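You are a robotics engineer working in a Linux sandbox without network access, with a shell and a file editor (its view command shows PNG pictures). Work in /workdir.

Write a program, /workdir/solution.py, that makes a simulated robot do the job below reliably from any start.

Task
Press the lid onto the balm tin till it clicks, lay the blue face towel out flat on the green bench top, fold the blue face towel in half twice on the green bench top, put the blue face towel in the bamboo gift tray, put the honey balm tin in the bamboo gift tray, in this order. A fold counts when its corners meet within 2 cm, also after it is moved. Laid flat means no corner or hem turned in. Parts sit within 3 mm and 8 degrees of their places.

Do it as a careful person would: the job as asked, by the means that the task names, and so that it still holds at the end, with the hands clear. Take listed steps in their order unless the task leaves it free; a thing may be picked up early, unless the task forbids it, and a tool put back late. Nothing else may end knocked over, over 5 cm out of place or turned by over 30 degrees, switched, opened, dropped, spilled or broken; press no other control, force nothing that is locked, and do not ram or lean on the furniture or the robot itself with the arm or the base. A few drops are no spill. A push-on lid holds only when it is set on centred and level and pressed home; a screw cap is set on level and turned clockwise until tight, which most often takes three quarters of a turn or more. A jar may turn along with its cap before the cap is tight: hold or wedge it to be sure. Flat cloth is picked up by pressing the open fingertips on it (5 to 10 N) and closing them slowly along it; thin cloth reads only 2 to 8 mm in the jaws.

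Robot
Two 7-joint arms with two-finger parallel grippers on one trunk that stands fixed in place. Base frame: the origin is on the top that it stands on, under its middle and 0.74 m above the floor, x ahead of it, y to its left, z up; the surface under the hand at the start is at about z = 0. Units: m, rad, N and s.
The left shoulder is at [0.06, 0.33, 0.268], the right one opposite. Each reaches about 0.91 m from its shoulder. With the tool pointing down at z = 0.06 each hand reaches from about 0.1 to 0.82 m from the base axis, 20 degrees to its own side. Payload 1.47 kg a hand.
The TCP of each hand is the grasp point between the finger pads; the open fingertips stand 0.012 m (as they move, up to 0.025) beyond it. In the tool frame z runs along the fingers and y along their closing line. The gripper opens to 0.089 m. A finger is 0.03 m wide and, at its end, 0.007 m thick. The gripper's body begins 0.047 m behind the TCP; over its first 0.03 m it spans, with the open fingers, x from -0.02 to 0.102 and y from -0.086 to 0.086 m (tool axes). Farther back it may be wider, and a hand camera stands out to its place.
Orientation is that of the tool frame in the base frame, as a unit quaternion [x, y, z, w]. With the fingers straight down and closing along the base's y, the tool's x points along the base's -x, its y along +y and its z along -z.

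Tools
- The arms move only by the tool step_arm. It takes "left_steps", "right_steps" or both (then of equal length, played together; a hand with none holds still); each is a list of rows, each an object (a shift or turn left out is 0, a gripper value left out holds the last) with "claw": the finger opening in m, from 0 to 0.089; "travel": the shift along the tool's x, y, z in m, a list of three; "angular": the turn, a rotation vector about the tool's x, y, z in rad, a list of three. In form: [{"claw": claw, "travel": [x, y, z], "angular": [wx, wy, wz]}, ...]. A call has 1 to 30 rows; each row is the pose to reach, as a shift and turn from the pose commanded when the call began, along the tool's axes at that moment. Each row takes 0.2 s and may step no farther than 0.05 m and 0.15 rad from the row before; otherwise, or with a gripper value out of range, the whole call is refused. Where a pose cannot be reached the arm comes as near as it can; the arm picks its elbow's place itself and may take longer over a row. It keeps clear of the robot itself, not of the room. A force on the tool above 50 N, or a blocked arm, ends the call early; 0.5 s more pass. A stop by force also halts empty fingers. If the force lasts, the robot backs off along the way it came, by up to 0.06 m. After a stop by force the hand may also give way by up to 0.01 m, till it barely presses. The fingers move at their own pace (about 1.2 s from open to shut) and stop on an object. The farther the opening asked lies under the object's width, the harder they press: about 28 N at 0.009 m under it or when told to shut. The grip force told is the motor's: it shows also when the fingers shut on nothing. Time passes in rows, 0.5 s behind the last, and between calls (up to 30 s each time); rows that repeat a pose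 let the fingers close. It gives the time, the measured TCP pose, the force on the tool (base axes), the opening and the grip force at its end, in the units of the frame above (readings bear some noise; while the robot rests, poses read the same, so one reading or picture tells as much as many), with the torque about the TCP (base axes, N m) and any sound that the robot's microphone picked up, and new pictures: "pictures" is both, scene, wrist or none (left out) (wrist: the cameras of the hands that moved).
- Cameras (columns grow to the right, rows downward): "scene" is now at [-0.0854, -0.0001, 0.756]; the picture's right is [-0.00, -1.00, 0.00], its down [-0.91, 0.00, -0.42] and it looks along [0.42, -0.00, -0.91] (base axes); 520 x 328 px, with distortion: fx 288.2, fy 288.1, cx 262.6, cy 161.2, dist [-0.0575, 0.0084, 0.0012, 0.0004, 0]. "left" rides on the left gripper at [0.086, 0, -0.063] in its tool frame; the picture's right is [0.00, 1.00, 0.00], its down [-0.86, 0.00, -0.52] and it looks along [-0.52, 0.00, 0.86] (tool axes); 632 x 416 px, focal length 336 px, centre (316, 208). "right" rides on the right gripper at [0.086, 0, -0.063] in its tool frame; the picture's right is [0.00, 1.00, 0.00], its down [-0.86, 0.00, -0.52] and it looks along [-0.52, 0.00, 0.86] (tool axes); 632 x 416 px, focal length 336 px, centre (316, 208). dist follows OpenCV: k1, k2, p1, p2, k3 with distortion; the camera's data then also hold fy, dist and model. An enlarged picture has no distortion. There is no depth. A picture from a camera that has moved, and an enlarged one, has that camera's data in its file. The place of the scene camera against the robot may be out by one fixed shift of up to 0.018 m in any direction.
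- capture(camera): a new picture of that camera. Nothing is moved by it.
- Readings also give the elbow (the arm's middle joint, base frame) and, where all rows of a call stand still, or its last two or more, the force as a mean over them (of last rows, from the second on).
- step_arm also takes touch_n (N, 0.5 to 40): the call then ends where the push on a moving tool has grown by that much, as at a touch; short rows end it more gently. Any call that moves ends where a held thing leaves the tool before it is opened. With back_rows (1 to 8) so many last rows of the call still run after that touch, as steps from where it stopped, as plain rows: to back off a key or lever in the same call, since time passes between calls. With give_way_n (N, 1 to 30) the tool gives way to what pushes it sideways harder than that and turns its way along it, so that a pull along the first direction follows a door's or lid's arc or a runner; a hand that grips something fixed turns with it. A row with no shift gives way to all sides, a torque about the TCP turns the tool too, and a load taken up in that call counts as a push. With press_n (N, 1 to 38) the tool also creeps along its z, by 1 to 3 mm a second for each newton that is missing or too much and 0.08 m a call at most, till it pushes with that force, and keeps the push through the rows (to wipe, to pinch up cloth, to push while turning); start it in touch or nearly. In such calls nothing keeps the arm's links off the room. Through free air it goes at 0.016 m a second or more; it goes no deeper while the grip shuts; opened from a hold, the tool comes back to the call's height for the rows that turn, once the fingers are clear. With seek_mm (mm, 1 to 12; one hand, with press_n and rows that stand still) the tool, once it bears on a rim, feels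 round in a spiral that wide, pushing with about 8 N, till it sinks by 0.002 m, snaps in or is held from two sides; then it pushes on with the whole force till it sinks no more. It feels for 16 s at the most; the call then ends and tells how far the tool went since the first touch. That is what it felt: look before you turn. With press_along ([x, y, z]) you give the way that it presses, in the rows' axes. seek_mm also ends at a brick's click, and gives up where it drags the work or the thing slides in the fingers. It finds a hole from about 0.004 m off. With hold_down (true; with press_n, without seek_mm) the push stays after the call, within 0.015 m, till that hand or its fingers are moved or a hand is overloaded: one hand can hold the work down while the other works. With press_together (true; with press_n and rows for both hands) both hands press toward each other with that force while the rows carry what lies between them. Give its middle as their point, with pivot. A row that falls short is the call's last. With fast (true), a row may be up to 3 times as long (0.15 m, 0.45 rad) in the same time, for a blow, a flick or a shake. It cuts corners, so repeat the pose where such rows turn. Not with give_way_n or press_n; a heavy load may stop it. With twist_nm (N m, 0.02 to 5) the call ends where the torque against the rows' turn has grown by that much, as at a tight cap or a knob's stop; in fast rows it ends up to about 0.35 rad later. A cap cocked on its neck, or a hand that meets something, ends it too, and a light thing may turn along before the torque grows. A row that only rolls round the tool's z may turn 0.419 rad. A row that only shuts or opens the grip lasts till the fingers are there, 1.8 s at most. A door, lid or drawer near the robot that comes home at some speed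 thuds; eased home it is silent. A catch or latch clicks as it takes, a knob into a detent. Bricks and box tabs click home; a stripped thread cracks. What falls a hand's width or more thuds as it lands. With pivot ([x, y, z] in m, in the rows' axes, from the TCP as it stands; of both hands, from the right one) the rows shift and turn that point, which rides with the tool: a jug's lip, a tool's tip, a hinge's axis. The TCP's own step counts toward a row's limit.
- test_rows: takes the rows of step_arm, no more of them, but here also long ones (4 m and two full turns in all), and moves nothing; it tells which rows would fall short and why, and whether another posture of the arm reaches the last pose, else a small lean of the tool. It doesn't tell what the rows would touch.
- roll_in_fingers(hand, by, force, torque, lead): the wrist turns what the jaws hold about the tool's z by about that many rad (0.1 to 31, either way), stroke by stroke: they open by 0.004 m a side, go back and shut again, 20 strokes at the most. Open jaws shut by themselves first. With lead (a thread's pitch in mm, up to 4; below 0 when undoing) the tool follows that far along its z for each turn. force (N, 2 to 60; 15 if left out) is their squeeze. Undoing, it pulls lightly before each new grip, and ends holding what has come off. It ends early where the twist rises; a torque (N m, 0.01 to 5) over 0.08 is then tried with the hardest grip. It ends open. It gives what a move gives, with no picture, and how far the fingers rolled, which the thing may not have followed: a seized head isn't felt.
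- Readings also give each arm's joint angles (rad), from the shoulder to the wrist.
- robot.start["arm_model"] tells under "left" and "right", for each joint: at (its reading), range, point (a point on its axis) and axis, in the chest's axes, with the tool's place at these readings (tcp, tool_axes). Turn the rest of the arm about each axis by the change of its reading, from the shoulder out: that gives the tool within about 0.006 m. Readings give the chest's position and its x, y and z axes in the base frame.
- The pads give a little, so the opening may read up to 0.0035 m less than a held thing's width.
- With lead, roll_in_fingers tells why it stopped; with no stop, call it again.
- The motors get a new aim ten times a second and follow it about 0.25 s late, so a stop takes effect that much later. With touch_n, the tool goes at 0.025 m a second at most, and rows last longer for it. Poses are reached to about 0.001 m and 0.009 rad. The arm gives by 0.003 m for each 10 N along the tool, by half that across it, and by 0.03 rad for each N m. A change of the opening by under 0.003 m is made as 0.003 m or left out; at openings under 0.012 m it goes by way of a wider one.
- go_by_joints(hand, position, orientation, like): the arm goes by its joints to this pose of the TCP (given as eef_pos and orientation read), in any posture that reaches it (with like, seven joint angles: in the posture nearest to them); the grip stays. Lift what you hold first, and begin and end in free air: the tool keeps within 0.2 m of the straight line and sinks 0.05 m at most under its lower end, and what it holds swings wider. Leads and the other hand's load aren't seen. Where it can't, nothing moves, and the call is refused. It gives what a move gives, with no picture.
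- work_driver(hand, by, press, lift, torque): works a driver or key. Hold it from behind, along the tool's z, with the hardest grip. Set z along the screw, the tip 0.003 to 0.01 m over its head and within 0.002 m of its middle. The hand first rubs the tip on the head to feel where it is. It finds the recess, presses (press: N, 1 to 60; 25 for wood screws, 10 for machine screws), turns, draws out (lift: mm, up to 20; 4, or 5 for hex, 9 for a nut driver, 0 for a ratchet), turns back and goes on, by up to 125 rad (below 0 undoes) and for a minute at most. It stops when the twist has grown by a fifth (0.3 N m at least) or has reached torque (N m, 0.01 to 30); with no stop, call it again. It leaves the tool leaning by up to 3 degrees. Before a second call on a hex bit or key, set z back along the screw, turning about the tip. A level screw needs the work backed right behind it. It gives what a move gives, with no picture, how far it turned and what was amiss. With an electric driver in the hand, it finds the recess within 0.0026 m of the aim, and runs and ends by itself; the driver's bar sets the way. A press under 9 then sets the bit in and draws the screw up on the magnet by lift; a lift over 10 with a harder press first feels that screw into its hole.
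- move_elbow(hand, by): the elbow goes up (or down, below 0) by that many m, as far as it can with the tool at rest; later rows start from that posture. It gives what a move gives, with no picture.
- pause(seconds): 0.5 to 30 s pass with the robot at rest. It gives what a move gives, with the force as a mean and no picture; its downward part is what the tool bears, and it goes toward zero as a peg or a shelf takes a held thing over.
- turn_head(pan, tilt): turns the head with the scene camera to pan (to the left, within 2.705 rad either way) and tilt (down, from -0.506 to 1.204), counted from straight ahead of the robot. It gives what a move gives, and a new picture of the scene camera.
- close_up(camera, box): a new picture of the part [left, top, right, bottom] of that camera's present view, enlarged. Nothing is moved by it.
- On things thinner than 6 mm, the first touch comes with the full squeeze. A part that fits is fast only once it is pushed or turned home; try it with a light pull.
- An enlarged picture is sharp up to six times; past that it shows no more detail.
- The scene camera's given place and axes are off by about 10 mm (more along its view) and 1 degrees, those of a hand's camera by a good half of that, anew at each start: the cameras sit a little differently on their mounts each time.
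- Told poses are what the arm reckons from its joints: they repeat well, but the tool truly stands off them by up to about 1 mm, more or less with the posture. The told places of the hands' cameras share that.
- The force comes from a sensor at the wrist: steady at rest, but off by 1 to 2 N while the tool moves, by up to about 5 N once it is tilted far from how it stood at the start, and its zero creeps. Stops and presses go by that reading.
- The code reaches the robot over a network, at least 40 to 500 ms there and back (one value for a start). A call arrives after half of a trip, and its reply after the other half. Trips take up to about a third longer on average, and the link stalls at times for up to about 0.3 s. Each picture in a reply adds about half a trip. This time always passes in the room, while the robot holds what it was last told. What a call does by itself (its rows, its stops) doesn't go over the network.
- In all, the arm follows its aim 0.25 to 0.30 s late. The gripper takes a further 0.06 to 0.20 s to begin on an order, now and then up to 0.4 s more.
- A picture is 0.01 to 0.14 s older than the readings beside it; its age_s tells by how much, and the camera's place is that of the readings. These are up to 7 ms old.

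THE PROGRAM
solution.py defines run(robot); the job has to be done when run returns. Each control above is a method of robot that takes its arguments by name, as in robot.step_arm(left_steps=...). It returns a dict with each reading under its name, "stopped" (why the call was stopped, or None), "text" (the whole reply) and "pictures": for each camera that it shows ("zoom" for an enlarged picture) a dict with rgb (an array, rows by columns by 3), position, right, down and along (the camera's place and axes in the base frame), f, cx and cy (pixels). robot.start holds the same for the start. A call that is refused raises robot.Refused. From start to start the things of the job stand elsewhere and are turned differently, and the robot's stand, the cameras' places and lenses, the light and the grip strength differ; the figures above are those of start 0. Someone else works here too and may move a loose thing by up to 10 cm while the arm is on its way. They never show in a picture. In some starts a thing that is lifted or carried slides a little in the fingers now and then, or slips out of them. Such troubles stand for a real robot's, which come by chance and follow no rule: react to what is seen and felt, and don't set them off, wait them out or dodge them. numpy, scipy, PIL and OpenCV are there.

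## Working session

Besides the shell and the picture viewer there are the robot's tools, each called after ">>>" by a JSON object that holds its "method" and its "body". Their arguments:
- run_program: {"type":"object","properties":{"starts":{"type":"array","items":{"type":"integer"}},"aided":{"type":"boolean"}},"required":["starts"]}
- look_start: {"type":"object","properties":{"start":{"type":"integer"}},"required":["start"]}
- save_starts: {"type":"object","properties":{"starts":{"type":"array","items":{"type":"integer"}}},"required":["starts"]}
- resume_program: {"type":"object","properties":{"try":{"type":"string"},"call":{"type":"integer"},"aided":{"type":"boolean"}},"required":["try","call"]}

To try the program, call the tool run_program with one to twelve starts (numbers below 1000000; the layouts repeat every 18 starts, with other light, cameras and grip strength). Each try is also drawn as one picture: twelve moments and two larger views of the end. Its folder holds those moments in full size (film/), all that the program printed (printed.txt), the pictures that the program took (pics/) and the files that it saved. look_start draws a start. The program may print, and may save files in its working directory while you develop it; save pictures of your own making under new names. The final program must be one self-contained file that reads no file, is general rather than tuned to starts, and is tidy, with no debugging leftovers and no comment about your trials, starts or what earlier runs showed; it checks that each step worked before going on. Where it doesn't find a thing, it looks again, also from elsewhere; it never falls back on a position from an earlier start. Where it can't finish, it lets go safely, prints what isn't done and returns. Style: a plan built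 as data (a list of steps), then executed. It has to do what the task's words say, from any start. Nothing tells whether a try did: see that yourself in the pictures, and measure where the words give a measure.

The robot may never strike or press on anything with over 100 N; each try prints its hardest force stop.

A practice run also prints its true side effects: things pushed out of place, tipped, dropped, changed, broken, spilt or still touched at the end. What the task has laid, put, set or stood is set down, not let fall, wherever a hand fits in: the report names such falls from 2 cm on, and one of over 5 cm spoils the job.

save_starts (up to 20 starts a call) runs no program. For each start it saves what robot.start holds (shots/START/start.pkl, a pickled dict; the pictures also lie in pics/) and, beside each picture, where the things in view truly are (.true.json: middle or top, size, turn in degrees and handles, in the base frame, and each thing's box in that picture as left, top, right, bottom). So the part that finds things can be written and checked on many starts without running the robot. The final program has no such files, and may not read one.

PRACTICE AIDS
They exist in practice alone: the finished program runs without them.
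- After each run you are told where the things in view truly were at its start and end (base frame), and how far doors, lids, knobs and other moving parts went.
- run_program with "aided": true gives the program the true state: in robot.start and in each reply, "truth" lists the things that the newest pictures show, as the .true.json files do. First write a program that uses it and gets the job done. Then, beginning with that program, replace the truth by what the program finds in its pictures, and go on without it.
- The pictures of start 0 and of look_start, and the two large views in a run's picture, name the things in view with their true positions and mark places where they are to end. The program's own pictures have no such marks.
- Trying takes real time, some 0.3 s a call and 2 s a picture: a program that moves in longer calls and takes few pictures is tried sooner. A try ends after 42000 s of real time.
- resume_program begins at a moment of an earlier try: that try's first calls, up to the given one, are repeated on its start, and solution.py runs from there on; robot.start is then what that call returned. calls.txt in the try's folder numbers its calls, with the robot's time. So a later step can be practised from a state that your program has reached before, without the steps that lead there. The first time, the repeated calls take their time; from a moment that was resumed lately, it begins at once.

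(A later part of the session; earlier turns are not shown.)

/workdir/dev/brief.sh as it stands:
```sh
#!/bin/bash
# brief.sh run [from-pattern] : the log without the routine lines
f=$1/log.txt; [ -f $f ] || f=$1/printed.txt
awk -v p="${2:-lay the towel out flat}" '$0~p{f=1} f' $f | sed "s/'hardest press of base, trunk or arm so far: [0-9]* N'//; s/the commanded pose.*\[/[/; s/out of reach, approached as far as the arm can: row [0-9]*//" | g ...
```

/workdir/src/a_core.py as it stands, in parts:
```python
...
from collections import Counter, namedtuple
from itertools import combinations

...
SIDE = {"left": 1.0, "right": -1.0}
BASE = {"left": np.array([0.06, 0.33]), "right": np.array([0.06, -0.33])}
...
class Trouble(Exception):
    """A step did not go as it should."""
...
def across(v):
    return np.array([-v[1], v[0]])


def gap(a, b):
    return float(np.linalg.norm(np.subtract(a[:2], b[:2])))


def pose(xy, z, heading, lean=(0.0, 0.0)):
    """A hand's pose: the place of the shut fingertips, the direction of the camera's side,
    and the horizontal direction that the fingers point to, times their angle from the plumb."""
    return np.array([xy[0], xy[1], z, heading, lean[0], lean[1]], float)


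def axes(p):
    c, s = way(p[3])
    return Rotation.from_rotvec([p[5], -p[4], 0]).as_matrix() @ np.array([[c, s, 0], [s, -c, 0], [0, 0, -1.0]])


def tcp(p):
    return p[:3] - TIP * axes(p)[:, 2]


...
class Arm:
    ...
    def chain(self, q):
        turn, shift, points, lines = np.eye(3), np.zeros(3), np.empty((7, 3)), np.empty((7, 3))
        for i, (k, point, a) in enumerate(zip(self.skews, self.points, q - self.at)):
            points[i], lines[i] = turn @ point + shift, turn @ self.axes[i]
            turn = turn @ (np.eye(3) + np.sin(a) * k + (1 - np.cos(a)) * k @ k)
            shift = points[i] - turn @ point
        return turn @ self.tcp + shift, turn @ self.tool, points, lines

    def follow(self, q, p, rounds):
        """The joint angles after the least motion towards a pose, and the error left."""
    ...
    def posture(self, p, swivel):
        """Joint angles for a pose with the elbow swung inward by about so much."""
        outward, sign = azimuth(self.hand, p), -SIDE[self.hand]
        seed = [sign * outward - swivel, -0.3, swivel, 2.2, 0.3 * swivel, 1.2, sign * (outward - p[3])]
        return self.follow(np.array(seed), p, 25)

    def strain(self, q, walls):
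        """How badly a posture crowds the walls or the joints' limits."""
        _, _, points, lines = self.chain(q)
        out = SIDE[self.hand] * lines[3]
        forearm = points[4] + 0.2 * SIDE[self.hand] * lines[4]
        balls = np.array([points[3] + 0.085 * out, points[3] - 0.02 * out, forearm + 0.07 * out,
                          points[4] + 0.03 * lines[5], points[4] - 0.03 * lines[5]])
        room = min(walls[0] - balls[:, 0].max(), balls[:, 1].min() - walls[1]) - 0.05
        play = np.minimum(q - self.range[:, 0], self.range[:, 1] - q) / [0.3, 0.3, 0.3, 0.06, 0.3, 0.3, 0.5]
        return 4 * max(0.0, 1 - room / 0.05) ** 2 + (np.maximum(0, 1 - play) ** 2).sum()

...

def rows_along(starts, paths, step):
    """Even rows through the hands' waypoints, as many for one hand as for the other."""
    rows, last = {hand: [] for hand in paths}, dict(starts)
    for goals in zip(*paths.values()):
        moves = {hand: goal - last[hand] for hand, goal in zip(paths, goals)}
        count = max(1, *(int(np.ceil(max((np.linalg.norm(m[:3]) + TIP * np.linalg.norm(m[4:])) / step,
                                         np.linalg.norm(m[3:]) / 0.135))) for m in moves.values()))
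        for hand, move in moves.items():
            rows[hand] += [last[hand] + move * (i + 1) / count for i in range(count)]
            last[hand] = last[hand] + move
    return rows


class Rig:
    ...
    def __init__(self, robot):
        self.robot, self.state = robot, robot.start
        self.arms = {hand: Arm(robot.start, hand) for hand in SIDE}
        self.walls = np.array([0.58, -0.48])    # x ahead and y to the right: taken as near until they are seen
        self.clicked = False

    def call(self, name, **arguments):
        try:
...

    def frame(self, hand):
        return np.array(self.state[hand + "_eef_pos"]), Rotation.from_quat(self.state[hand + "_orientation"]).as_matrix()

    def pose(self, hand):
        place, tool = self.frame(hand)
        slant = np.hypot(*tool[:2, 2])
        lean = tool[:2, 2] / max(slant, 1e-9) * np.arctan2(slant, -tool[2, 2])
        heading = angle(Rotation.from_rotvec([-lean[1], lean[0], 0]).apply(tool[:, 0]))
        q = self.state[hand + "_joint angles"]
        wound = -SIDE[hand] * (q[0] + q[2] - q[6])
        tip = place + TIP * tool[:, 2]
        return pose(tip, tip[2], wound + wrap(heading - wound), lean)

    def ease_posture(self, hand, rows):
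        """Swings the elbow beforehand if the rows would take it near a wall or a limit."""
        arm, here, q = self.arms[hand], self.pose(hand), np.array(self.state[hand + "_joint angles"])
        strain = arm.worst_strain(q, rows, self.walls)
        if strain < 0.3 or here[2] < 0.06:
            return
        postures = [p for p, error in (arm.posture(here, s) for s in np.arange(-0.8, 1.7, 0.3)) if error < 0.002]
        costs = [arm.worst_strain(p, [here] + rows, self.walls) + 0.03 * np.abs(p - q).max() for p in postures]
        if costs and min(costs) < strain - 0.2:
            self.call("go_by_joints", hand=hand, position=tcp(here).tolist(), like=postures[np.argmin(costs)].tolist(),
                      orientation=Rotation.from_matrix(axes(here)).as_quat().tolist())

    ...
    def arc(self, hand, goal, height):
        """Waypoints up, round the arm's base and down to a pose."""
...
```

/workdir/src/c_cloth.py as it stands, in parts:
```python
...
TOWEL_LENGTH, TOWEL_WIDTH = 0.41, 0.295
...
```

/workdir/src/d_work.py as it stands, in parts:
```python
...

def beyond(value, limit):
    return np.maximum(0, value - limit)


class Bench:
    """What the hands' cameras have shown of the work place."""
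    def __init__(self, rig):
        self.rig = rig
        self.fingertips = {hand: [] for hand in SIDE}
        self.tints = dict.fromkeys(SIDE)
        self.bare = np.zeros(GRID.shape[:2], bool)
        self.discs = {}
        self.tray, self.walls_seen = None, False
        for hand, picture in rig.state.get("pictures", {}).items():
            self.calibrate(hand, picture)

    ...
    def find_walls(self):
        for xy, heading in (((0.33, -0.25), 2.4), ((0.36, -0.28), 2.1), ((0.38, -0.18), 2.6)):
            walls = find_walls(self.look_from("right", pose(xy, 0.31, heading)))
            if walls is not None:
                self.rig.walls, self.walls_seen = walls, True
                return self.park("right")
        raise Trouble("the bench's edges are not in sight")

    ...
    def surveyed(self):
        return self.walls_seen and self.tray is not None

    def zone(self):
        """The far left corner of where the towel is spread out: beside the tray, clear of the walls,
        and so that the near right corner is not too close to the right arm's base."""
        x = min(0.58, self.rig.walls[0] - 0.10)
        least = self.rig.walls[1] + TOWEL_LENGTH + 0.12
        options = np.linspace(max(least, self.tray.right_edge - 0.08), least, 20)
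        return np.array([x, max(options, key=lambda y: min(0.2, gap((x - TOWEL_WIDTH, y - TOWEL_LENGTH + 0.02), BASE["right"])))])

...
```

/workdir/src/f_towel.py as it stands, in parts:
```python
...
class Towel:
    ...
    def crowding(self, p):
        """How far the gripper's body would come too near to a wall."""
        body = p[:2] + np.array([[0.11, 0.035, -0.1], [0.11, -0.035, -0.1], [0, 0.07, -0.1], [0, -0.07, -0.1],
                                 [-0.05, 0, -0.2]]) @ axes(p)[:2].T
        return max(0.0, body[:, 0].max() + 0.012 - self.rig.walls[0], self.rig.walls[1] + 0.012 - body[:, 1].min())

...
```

View /workdir/v/t.png

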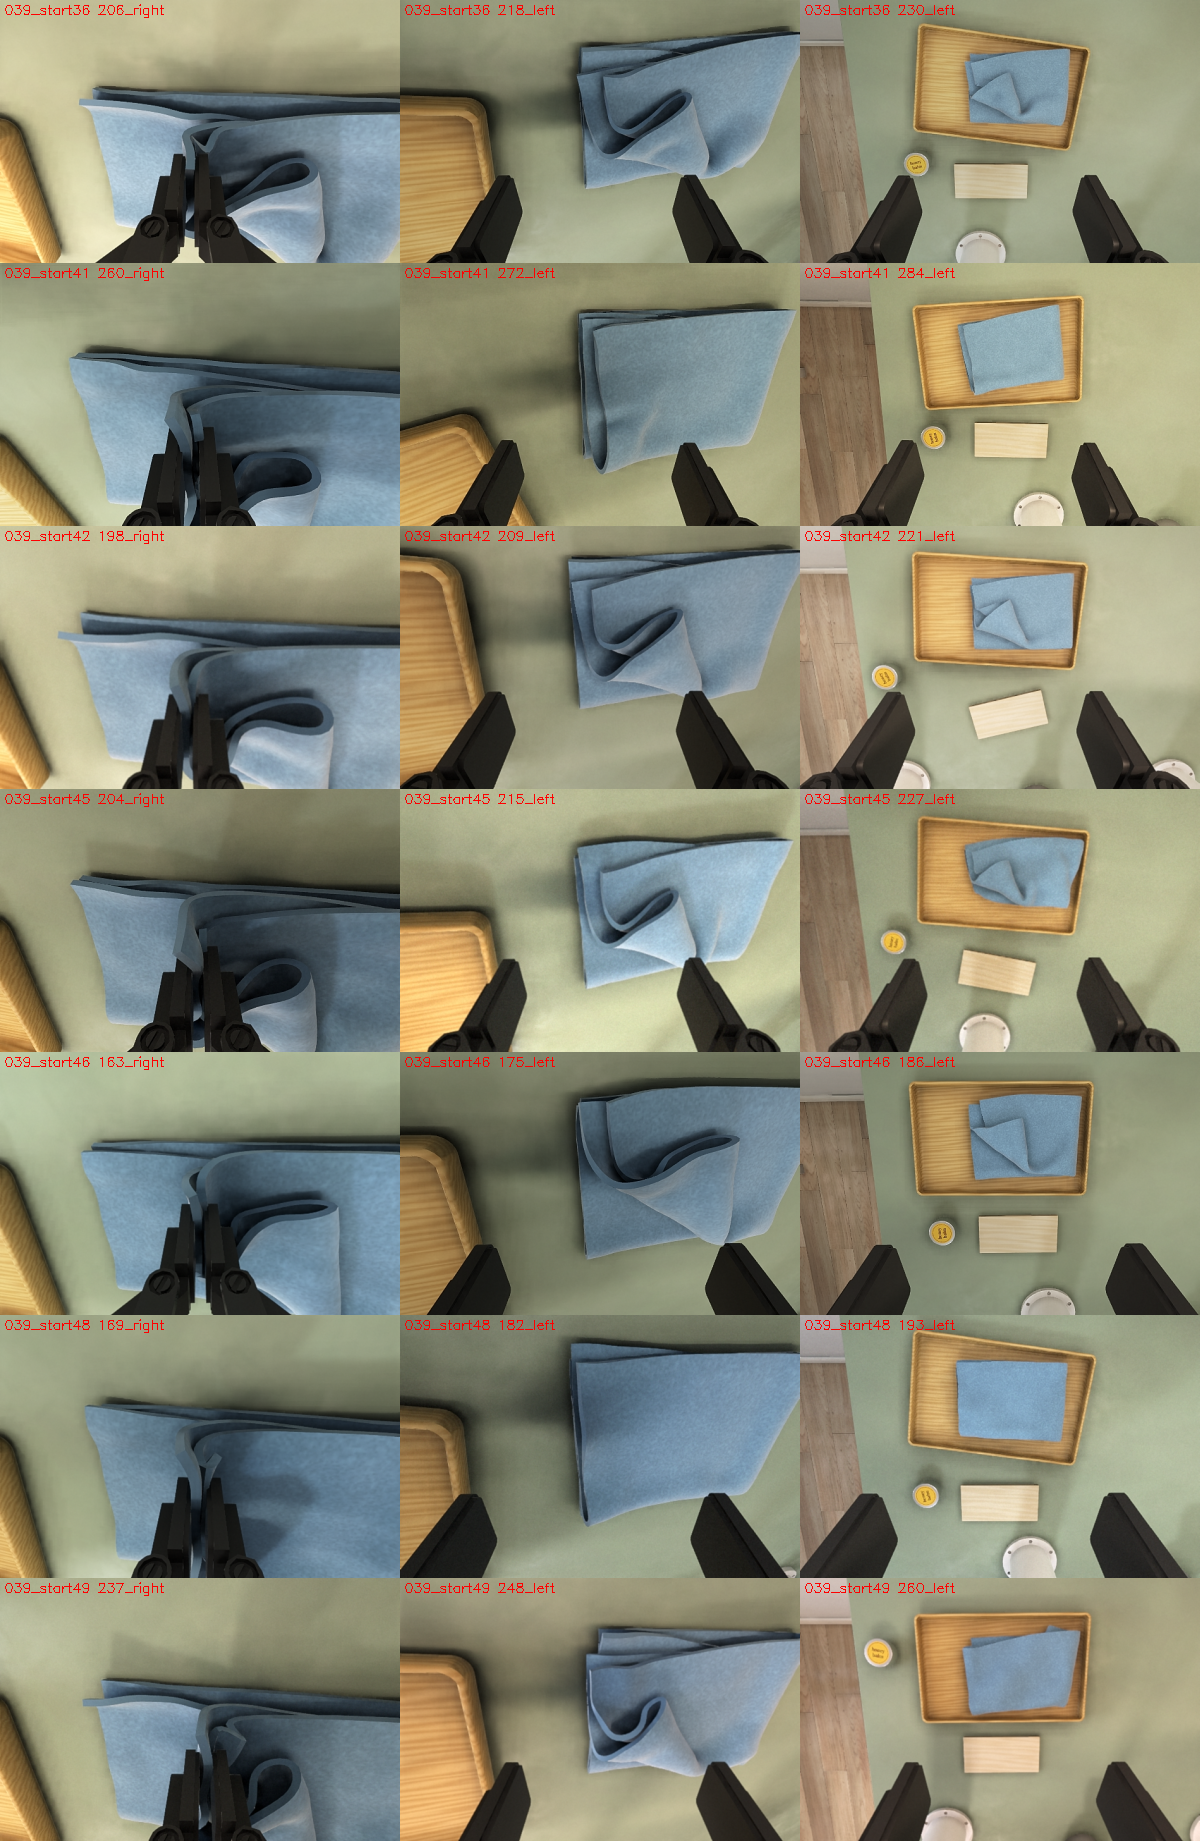

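```bash
cd /workdir && for r in runs/0{16,17,18,19,2?,3[0-8]}_*; do echo "$r $(grep -ho 'INSET = {[^}]*}' $r/solution.py | tail -1) $(grep -h '^JOB' $r/printed.txt | head -1| cut -c1-150)"; grep -h "OWN\|own" $r/printed.txt | tail -1 | cut -c1-190; done; sed -n '/^def run/,$p' runs/016_start7/solution.py | head -50
```

```text
runs/016_start7  
      own [[0.582, 0.021, 0.006], [0.559, 0.023, 0.01], [0.576, 0.025, 0.012], [0.582, 0.015, 0.014]] open 0.28 top 0.039
runs/017_start7  
      own [[0.48, 0.417, 0.011], [0.467, 0.403, 0.027], [0.486, 0.398, 0.02], [0.501, 0.389, 0.015]] open 0.28 top 0.044
runs/018_start7  
      own [[0.519, 0.383, 0.009], [0.497, 0.391, 0.013], [0.515, 0.394, 0.014], [0.522, 0.394, 0.018]] open 0.26 top 0.04
runs/019_start11  
[31] t=49.4 real=48 down False | l [ 0.194  0.345  0.011  0.115 -0.251 -0.035] F[-0.8, 0.0, 0.6] w=0.0744 g=0.1
runs/020_start11  
runs/021_start22  
runs/021_start24  
runs/021_start26  
runs/022_start22  
runs/022_start23  
runs/022_start24  
runs/022_start28  
runs/023_start19  
      own [[0.42, -0.137, 0.019], [0.509, -0.172, 0.003], [0.48, -0.185, 0.028], [0.297, -0.326, 0.014]] open 0.24 top 0.059
runs/024_start19  
runs/025_start19  
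runs/026_start19  
runs/027_start19  
runs/028_start19  
runs/029_start19  
      own [[0.419, -0.137, 0.02], [0.509, -0.172, 0.003], [0.482, -0.188, 0.031], [0.303, -0.322, 0.124]] open 0.24 top 0.124
runs/030_start19  
      own [[0.376, -0.063, 0.005], [0.597, 0.106, 0.011], [0.476, -0.228, 0.003], [0.559, -0.395, 0.023]] open 0.43 top 0.041
runs/031_start19  
      own [[0.559, 0.076, 0.038], [0.29, 0.08, 0.006], [0.292, -0.339, 0.003], [0.56, -0.336, 0.018]] open 0.96 top 0.038
runs/032_start19  
      own [[0.557, 0.396, 0.008], [0.551, 0.407, 0.011], [0.563, 0.413, 0.011], [0.559, 0.405, 0.026]] open 0.26 top 0.046
runs/033_start19  JOB dict(inset=0.03)
      own [[0.585, 0.076, 0.008], [0.572, 0.072, 0.009], [0.579, 0.077, 0.014], [0.582, 0.06, 0.02]] open 0.27 top 0.04
runs/034_start19  JOB dict(inset=0.045, width=0.034, lean=0.25)
      own [[0.585, 0.071, 0.008], [0.572, 0.067, 0.009], [0.581, 0.063, 0.013], [0.582, 0.046, 0.022]] open 0.27 top 0.043
runs/035_start19  JOB dict(z=0.058, carry=0.25, drop=0.25)
      own [[0.557, 0.402, 0.01], [0.542, 0.403, 0.014], [0.547, 0.406, 0.018], [0.552, 0.391, 0.026]] open 0.26 top 0.044
runs/036_start19  JOB dict(z=0.058, carry=0.0, drop=0.0, width=0.043, lean=0.3, inset=0.05)
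      own [[0.556, 0.382, 0.01], [0.542, 0.385, 0.014], [0.549, 0.391, 0.019], [0.551, 0.377, 0.026]] open 0.26 top 0.044
runs/037_start19  JOB dict(tests=[(0.55,-0.29,0.03,5),(0.55,-0.25,0.022,5),(0.55,-0.2,0.04,3)])
      own [[0.582, 0.068, 0.008], [0.585, 0.041, 0.013], [0.587, -0.315, 0.008], [0.608, -0.339, 0.006]] open 0.48 top 0.082
runs/038_start19  JOB dict(tests=[(0.545,0.02,0.03,5),(0.545,0.0,0.022,5),(0.545,-0.02,0.04,3)])
      own [[0.59, 0.072, 0.008], [0.577, 0.069, 0.009], [0.585, 0.073, 0.013], [0.592, 0.029, 0.033]] open 0.24 top 0.08
def run(robot):
    b = Bot(robot)
    c = corners(b)
    far_r, far_l = (c[2][:2] + c[3][:2]) / 2, (c[0][:2] + c[1][:2]) / 2
    e = unit(c[0][:2] - c[3][:2]); n = np.array([-e[1], e[0]])
    xy = far_r + n * 0.06 + e * 0.004
    hd = fit_heading("right", xy, angle(n))
    print(hd)
    b.go(right=pose(xy, 0.15, hd), pictures="wrist")
    pinch2(b, {"right": (xy, hd, e * 0.15)}, w=0.05, force=8, z0=0.014, pictures="wrist")
    t = xy + e * 0.36
    def arc(pts, **kw): b.go(right=[at_tip(xy + (t - xy) * s, z, hd) for s, z in pts], step=0.03, **kw)
    arc([(0.03, 0.04), (0.2, 0.10)], pictures="both")
    b.show("up", "right")
    arc([(0.45, 0.13), (0.7, 0.09), (0.88, 0.045), (1.0, 0.032)], pictures="both")
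    b.show("over", "right")
    release(b, ["right"], w=0.025, pictures="wrist")
    b.go(right=pose((0.55, -0.33), 0.35, hd))
    b.show("folded")
    b.call("close_up", camera="scene", box=[240, 50, 380, 140])
```

```bash
cd /workdir && cp -r src src_039 && python3 - <<'E'
import re
def sub(f,a,b):
    s=open(f).read(); assert s.count(a)==1,(f,a,s.count(a)); open(f,'w').write(s.replace(a,b))
def between(f,a,b,new):
    s=open(f).read(); i=s.index(a); j=s.index(b,i) if b else len(s); open(f,'w').write(s[:i]+new+s[j:])
A='src/a_core.py'
between(A,'    def strain(self, q, walls):','def rows_along','''    def room(self, q, walls):
        """How far the elbow and the forearm stay from the walls."""
        _, _, points, lines = self.chain(q)
        out = SIDE[self.hand] * lines[3]
        forearm = points[4] + 0.2 * SIDE[self.hand] * lines[4]
        balls = np.array([points[3] + 0.085 * out, points[3] - 0.02 * out, forearm + 0.07 * out,
                          points[4] + 0.03 * lines[5], points[4] - 0.03 * lines[5]])
        return min(walls[0] - balls[:, 0].max(), balls[:, 1].min() - walls[1]) - 0.05

    def foresee(self, q, rows, walls):
        """The arm's room at each row, and how badly the rows crowd the walls or the joints' limits at the worst."""
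        rooms, worst = [], 0.0
        for p in rows:
            q, error = self.follow(q, p, 4)
            rooms.append(self.room(q, walls))
            play = np.minimum(q - self.range[:, 0], self.range[:, 1] - q) / [0.3, 0.3, 0.3, 0.08, 0.3, 0.3, 0.5]
            worst = max(worst, 4 * beyond(1, rooms[-1] / 0.05) ** 2 + 0.2 * beyond(1, rooms[-1] / 0.12)
                        + (beyond(1, play) ** 2).sum() + (error > 0.004) * (3 + 50 * error))
        return np.array(rooms), worst


''')
sub(A,'''def pose(xy, z, heading, lean=(0.0, 0.0)):''','''def beyond(value, limit):
    return np.maximum(0, value - limit)


def pose(xy, z, heading, lean=(0.0, 0.0)):''')
sub('src/d_work.py','''def beyond(value, limit):
    return np.maximum(0, value - limit)


''','')
sub(A,'''        self.clicked = False

    def call''','''        self.walls_seen, self.clicked = False, False

    def call''')
sub(A,'''    def frame(self, hand):''','''    def joints(self, hand):
        return np.array(self.state[hand + "_joint angles"])

    def frame(self, hand):''')
sub(A,'''        q = self.state[hand + "_joint angles"]
        wound''','''        q = self.joints(hand)
        wound''')
between(A,'    def ease_posture','    def arc(','''    def crowding(self, p, width):
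        """How far the camera, the knuckles or the wrist would come too near to a wall."""
        span = max(0.035, 0.022 + width / 2)
        balls = np.array([[0.086, 0.02, -0.09, 0.025], [0.086, -0.02, -0.09, 0.025], [0, span, -0.09, 0.02],
                          [0, -span, -0.09, 0.02], [0, 0, -0.17, 0.045], [0, 0, -0.28, 0.045]])
        places = p[:2] + balls[:, :3] @ axes(p)[:2].T
        return beyond(((places - self.walls) * [1, -1] + balls[:, 3:]).max(), -0.012)

    def ease_posture(self, hand, rows):
        """Swings the elbow beforehand if the rows would take it near a wall or a limit."""
        arm, here, q = self.arms[hand], self.pose(hand), self.joints(hand)
        strain = arm.foresee(q, rows, self.walls)[1]
        if strain < 0.35 or here[2] < 0.06:
            return
        postures = [p for p, error in (arm.posture(here, s) for s in np.arange(-0.8, 1.7, 0.3)) if error < 0.002]
        costs = [arm.foresee(p, [here] + rows, self.walls)[1] + 0.03 * np.abs(p - q).max() for p in postures]
        if costs and min(costs) < strain - 0.2:
            with suppress(Trouble):
                self.call("go_by_joints", hand=hand, position=tcp(here).tolist(), like=postures[np.argmin(costs)].tolist(),
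                          orientation=Rotation.from_matrix(axes(here)).as_quat().tolist())

    def safe_rows(self, hand, rows):
        """How many of the rows the arm can go and stay clear of the walls. If none, it first draws its elbow in."""
        arm = self.arms[hand]
        for _ in range(4):
            q = self.joints(hand)
            tight = arm.foresee(q, rows, self.walls)[0] < min(0.012, arm.room(q, self.walls) - 0.001)
            if not (self.walls_seen and tight.any()):
                return len(rows)
            if tight.argmax() > 2:
                return tight.argmax() - 2
            points = arm.chain(q)[2][:, :2] - BASE[hand]
            self.call("move_elbow", hand=hand, by=0.02 * SIDE[hand] * float(np.sign(points[3] @ across(points[4]))))
        raise Trouble(f"the {hand} arm would come too near to a wall")

    def step(self, rows, claws, **options):
        """Plays rows of poses in one call; tells whether a touch ended it."""
        steps = {}
        for hand, poses in rows.items():
            place, tool = self.frame(hand)
            grip = {} if claws[hand] is None else {"claw": claws[hand]}
            steps[hand + "_steps"] = [dict(grip, travel=(tool.T @ (tcp(p) - place)).tolist(),
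                                           angular=Rotation.from_matrix(tool.T @ axes(p)).as_rotvec().tolist()) for p in poses]
        stopped = self.call("step_arm", **steps, **options)["stopped"]
        if stopped and "as much as was asked" not in stopped:
            raise Trouble(stopped)
        if not stopped and any(np.linalg.norm(self.pose(hand)[:3] - poses[-1][:3]) > 0.02 for hand, poses in rows.items()):
            raise Trouble("a hand fell short")
        return bool(stopped)

    def move(self, paths, step=0.045, claw=None, rest=0, ahead=None, **options):
        """Leads the hands through their waypoints; `ahead` holds those that are to follow later.
        Tells whether a touch ended the move."""
        claws = claw if isinstance(claw, dict) else dict.fromkeys(paths, claw)
        rows = rows_along({hand: self.pose(hand) for hand in paths}, {hand: np.atleast_2d(path) for hand, path in paths.items()}, step)
        later = {}
        for hand, poses in rows.items():
            width = self.width(hand) if claws[hand] is None else claws[hand]
            allowed = max(0.01, self.crowding(self.pose(hand), width) + 0.002)
            if self.walls_seen and any(self.crowding(p, width) > allowed for p in poses):
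                raise Trouble(f"the {hand} hand would come too near to a wall")
            later[hand] = rows_along({hand: poses[-1]}, {hand: (ahead or {}).get(hand, [])}, 0.045)[hand]
            poses += poses[-1:] * rest
        while any(rows.values()):
            for hand, poses in rows.items():
                self.ease_posture(hand, poses + later[hand])
            count = min(self.safe_rows(hand, poses[:30]) for hand, poses in rows.items())
            if self.step({hand: poses[:count] for hand, poses in rows.items()}, claws, **options):
                return True
            rows = {hand: poses[count:] for hand, poses in rows.items()}
        return False

''')
sub(A,'from itertools import combinations','from contextlib import suppress\nfrom itertools import combinations')
D='src/d_work.py'
sub(D,"self.tray, self.walls_seen = None, False","self.tray = None")
sub(D,"self.rig.walls, self.walls_seen = walls, True","self.rig.walls, self.rig.walls_seen = walls, True")
sub(D,"return self.walls_seen and","return self.rig.walls_seen and")
sub(D,"options = np.linspace(max(least, self.tray.right_edge - 0.08), least, 20)\n        return np.array([x, max(options, key=lambda y: min(0.2, gap((x - TOWEL_WIDTH, y - TOWEL_LENGTH + 0.02), BASE[\"right\"])))])",
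"""options = np.linspace(max(least, self.tray.right_edge - 0.08), least, 30)
        near_right = np.c_[np.full(30, x - TOWEL_WIDTH), options - TOWEL_LENGTH + 0.02] - BASE["right"]
        return np.array([x, options[np.argmin(10 * beyond(0.2, np.linalg.norm(near_right, axis=1)) + np.abs(options - 0.1))]])""")
E
sed -n '/def find_disc/,$p' src/d_work.py; W=200 dev/brief.sh runs/039_start50 "stand the tin" | head -20; grep -n "sight" runs/039_start49/printed.txt | head
```

```text
    def find_disc(self, kind):
        """Looks round the left arm's base till the lid or the tin shows; gives its rough place."""
        sweep = [(-0.1, 0.33), (-1.1, 0.27), (0.9, 0.31), (-0.7, 0.48), (0.3, 0.45), (1.8, 0.28), (-0.55, 0.25), (0.4, 0.25)]
        while kind not in self.discs and sweep:
            outward, distance = sweep.pop(0)
            view = self.look_from("left", pose(BASE["left"] + distance * way(outward), 0.2, outward))
            self.discs.update({name: disc["place"] for name, disc in find_discs(view).items()})
        if kind not in self.discs:
            raise Trouble(f"the {kind} is not in sight")
        return self.discs[kind]

    def free_spot(self, clearance, cost):
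        """The bare spot in the left hand's reach where a cost, given on the grid, is least."""
        bare = ~opened(~self.bare, 3)
        room = CELL * cv2.distanceTransform(bare.astype(np.uint8), cv2.DIST_L2, 5)
        fit = ((room > clearance) & (away(BASE["left"]) > 0.14) & (away(BASE["left"]) < 0.6) & (away((0, 0)) > 0.2)
               & (GRID[..., 0] < self.rig.walls[0] - 0.17) & (GRID[..., 0] > 0.02) & (GRID[..., 1] > -0.16))
        if not fit.any():
            raise Trouble("no free spot is in sight")
        return GRID[fit][cost[fit].argmin()]
stand the tin on the bench
[10] t=22.7 real=17 sight tin [0.236 0.27  0.028] [0.002 0.007]
      honey balm tin [0.24, 0.268, 0.022] tilt 0
   [18] step_arm  ["left hand  (row 5: the arm would meet the robot's body; short by 0.001 m and 0.122 rad)"]
   [21] step_arm  ["left hand  (row 1: the arm would meet the robot's body; short by 0.0 m and 0.122 rad)"]
[25] t=55.2 real=47 sight tin [0.018 0.474 0.02 ] [-0.015  0.007]
      honey balm tin [0.018, 0.477, 0.013] tilt 0
set the lid on the tin
[27] t=58.5 real=50 sight lid [0.228 0.441 0.019] [-0.061 -0.193]
      balm tin lid [0.228, 0.438, 0.013] tilt 15
   [41] step_arm stopped in row 6 (left hand): the force on the tool changed by as much as was asked; ['left hand  (row 5: joint 2, 4 at its end (1 is at the shoulder); short by 0.004 m and 0.0 rad)']
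   [42] step_arm  ["left hand  (row 1: the arm would meet the robot's body; short by 0.0 m and 0.0 rad)"]
[45] t=93.0 real=83 sight lid [0.02  0.479 0.03 ] [0.001 0.006]
      balm tin lid [0.02, 0.477, 0.024] tilt 0
press the lid till it clicks
[47] t=96.3 real=88 sight lid [0.02  0.48  0.031] [0.    0.014]
      balm tin lid [0.02, 0.477, 0.024] tilt 0
   [49] step_arm  ['left hand  (row 1: joint 2, 4 at its end (1 is at the shoulder); short by 0.01 m and 0.0 rad)']
   [50] step_arm  ['left hand  (row 4: joint 2, 4 at its end (1 is at the shoulder); short by 0.004 m and 0.0 rad)']
  trouble: the left hand fell short
5:[14] t=29.9 real=23 sight tin [0.229 0.122 0.027] [ 0.017 -0.005]
7:[29] t=60.1 real=50 sight tin [0.477 0.439 0.021] [0.009 0.013]
10:[31] t=64.2 real=54 sight lid [0.139 0.222 0.011] [-0.016  0.   ]
13:[44] t=87.4 real=72 sight lid [0.166 0.161 0.011] [-0.003  0.027]
15:[46] t=91.6 real=75 sight tin [0.477 0.438 0.02 ] [-0.01   0.003]
18:[48] t=96.9 real=79 sight lid [0.167 0.161 0.012] [-0.     0.014]
21:[67] t=135.4 real=119 sight lid [0.48  0.44  0.029] [-0.006 -0.029]
24:[69] t=138.3 real=122 sight lid [0.48  0.44  0.029] [-0.002 -0.03 ]
27:[77] t=151.5 real=136 sight lid [0.482 0.441 0.028] [-0.008 -0.029]
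30:   sight right [ 0.264 -0.391] -> [ 0.264 -0.39 ] [-63.  39.]
```

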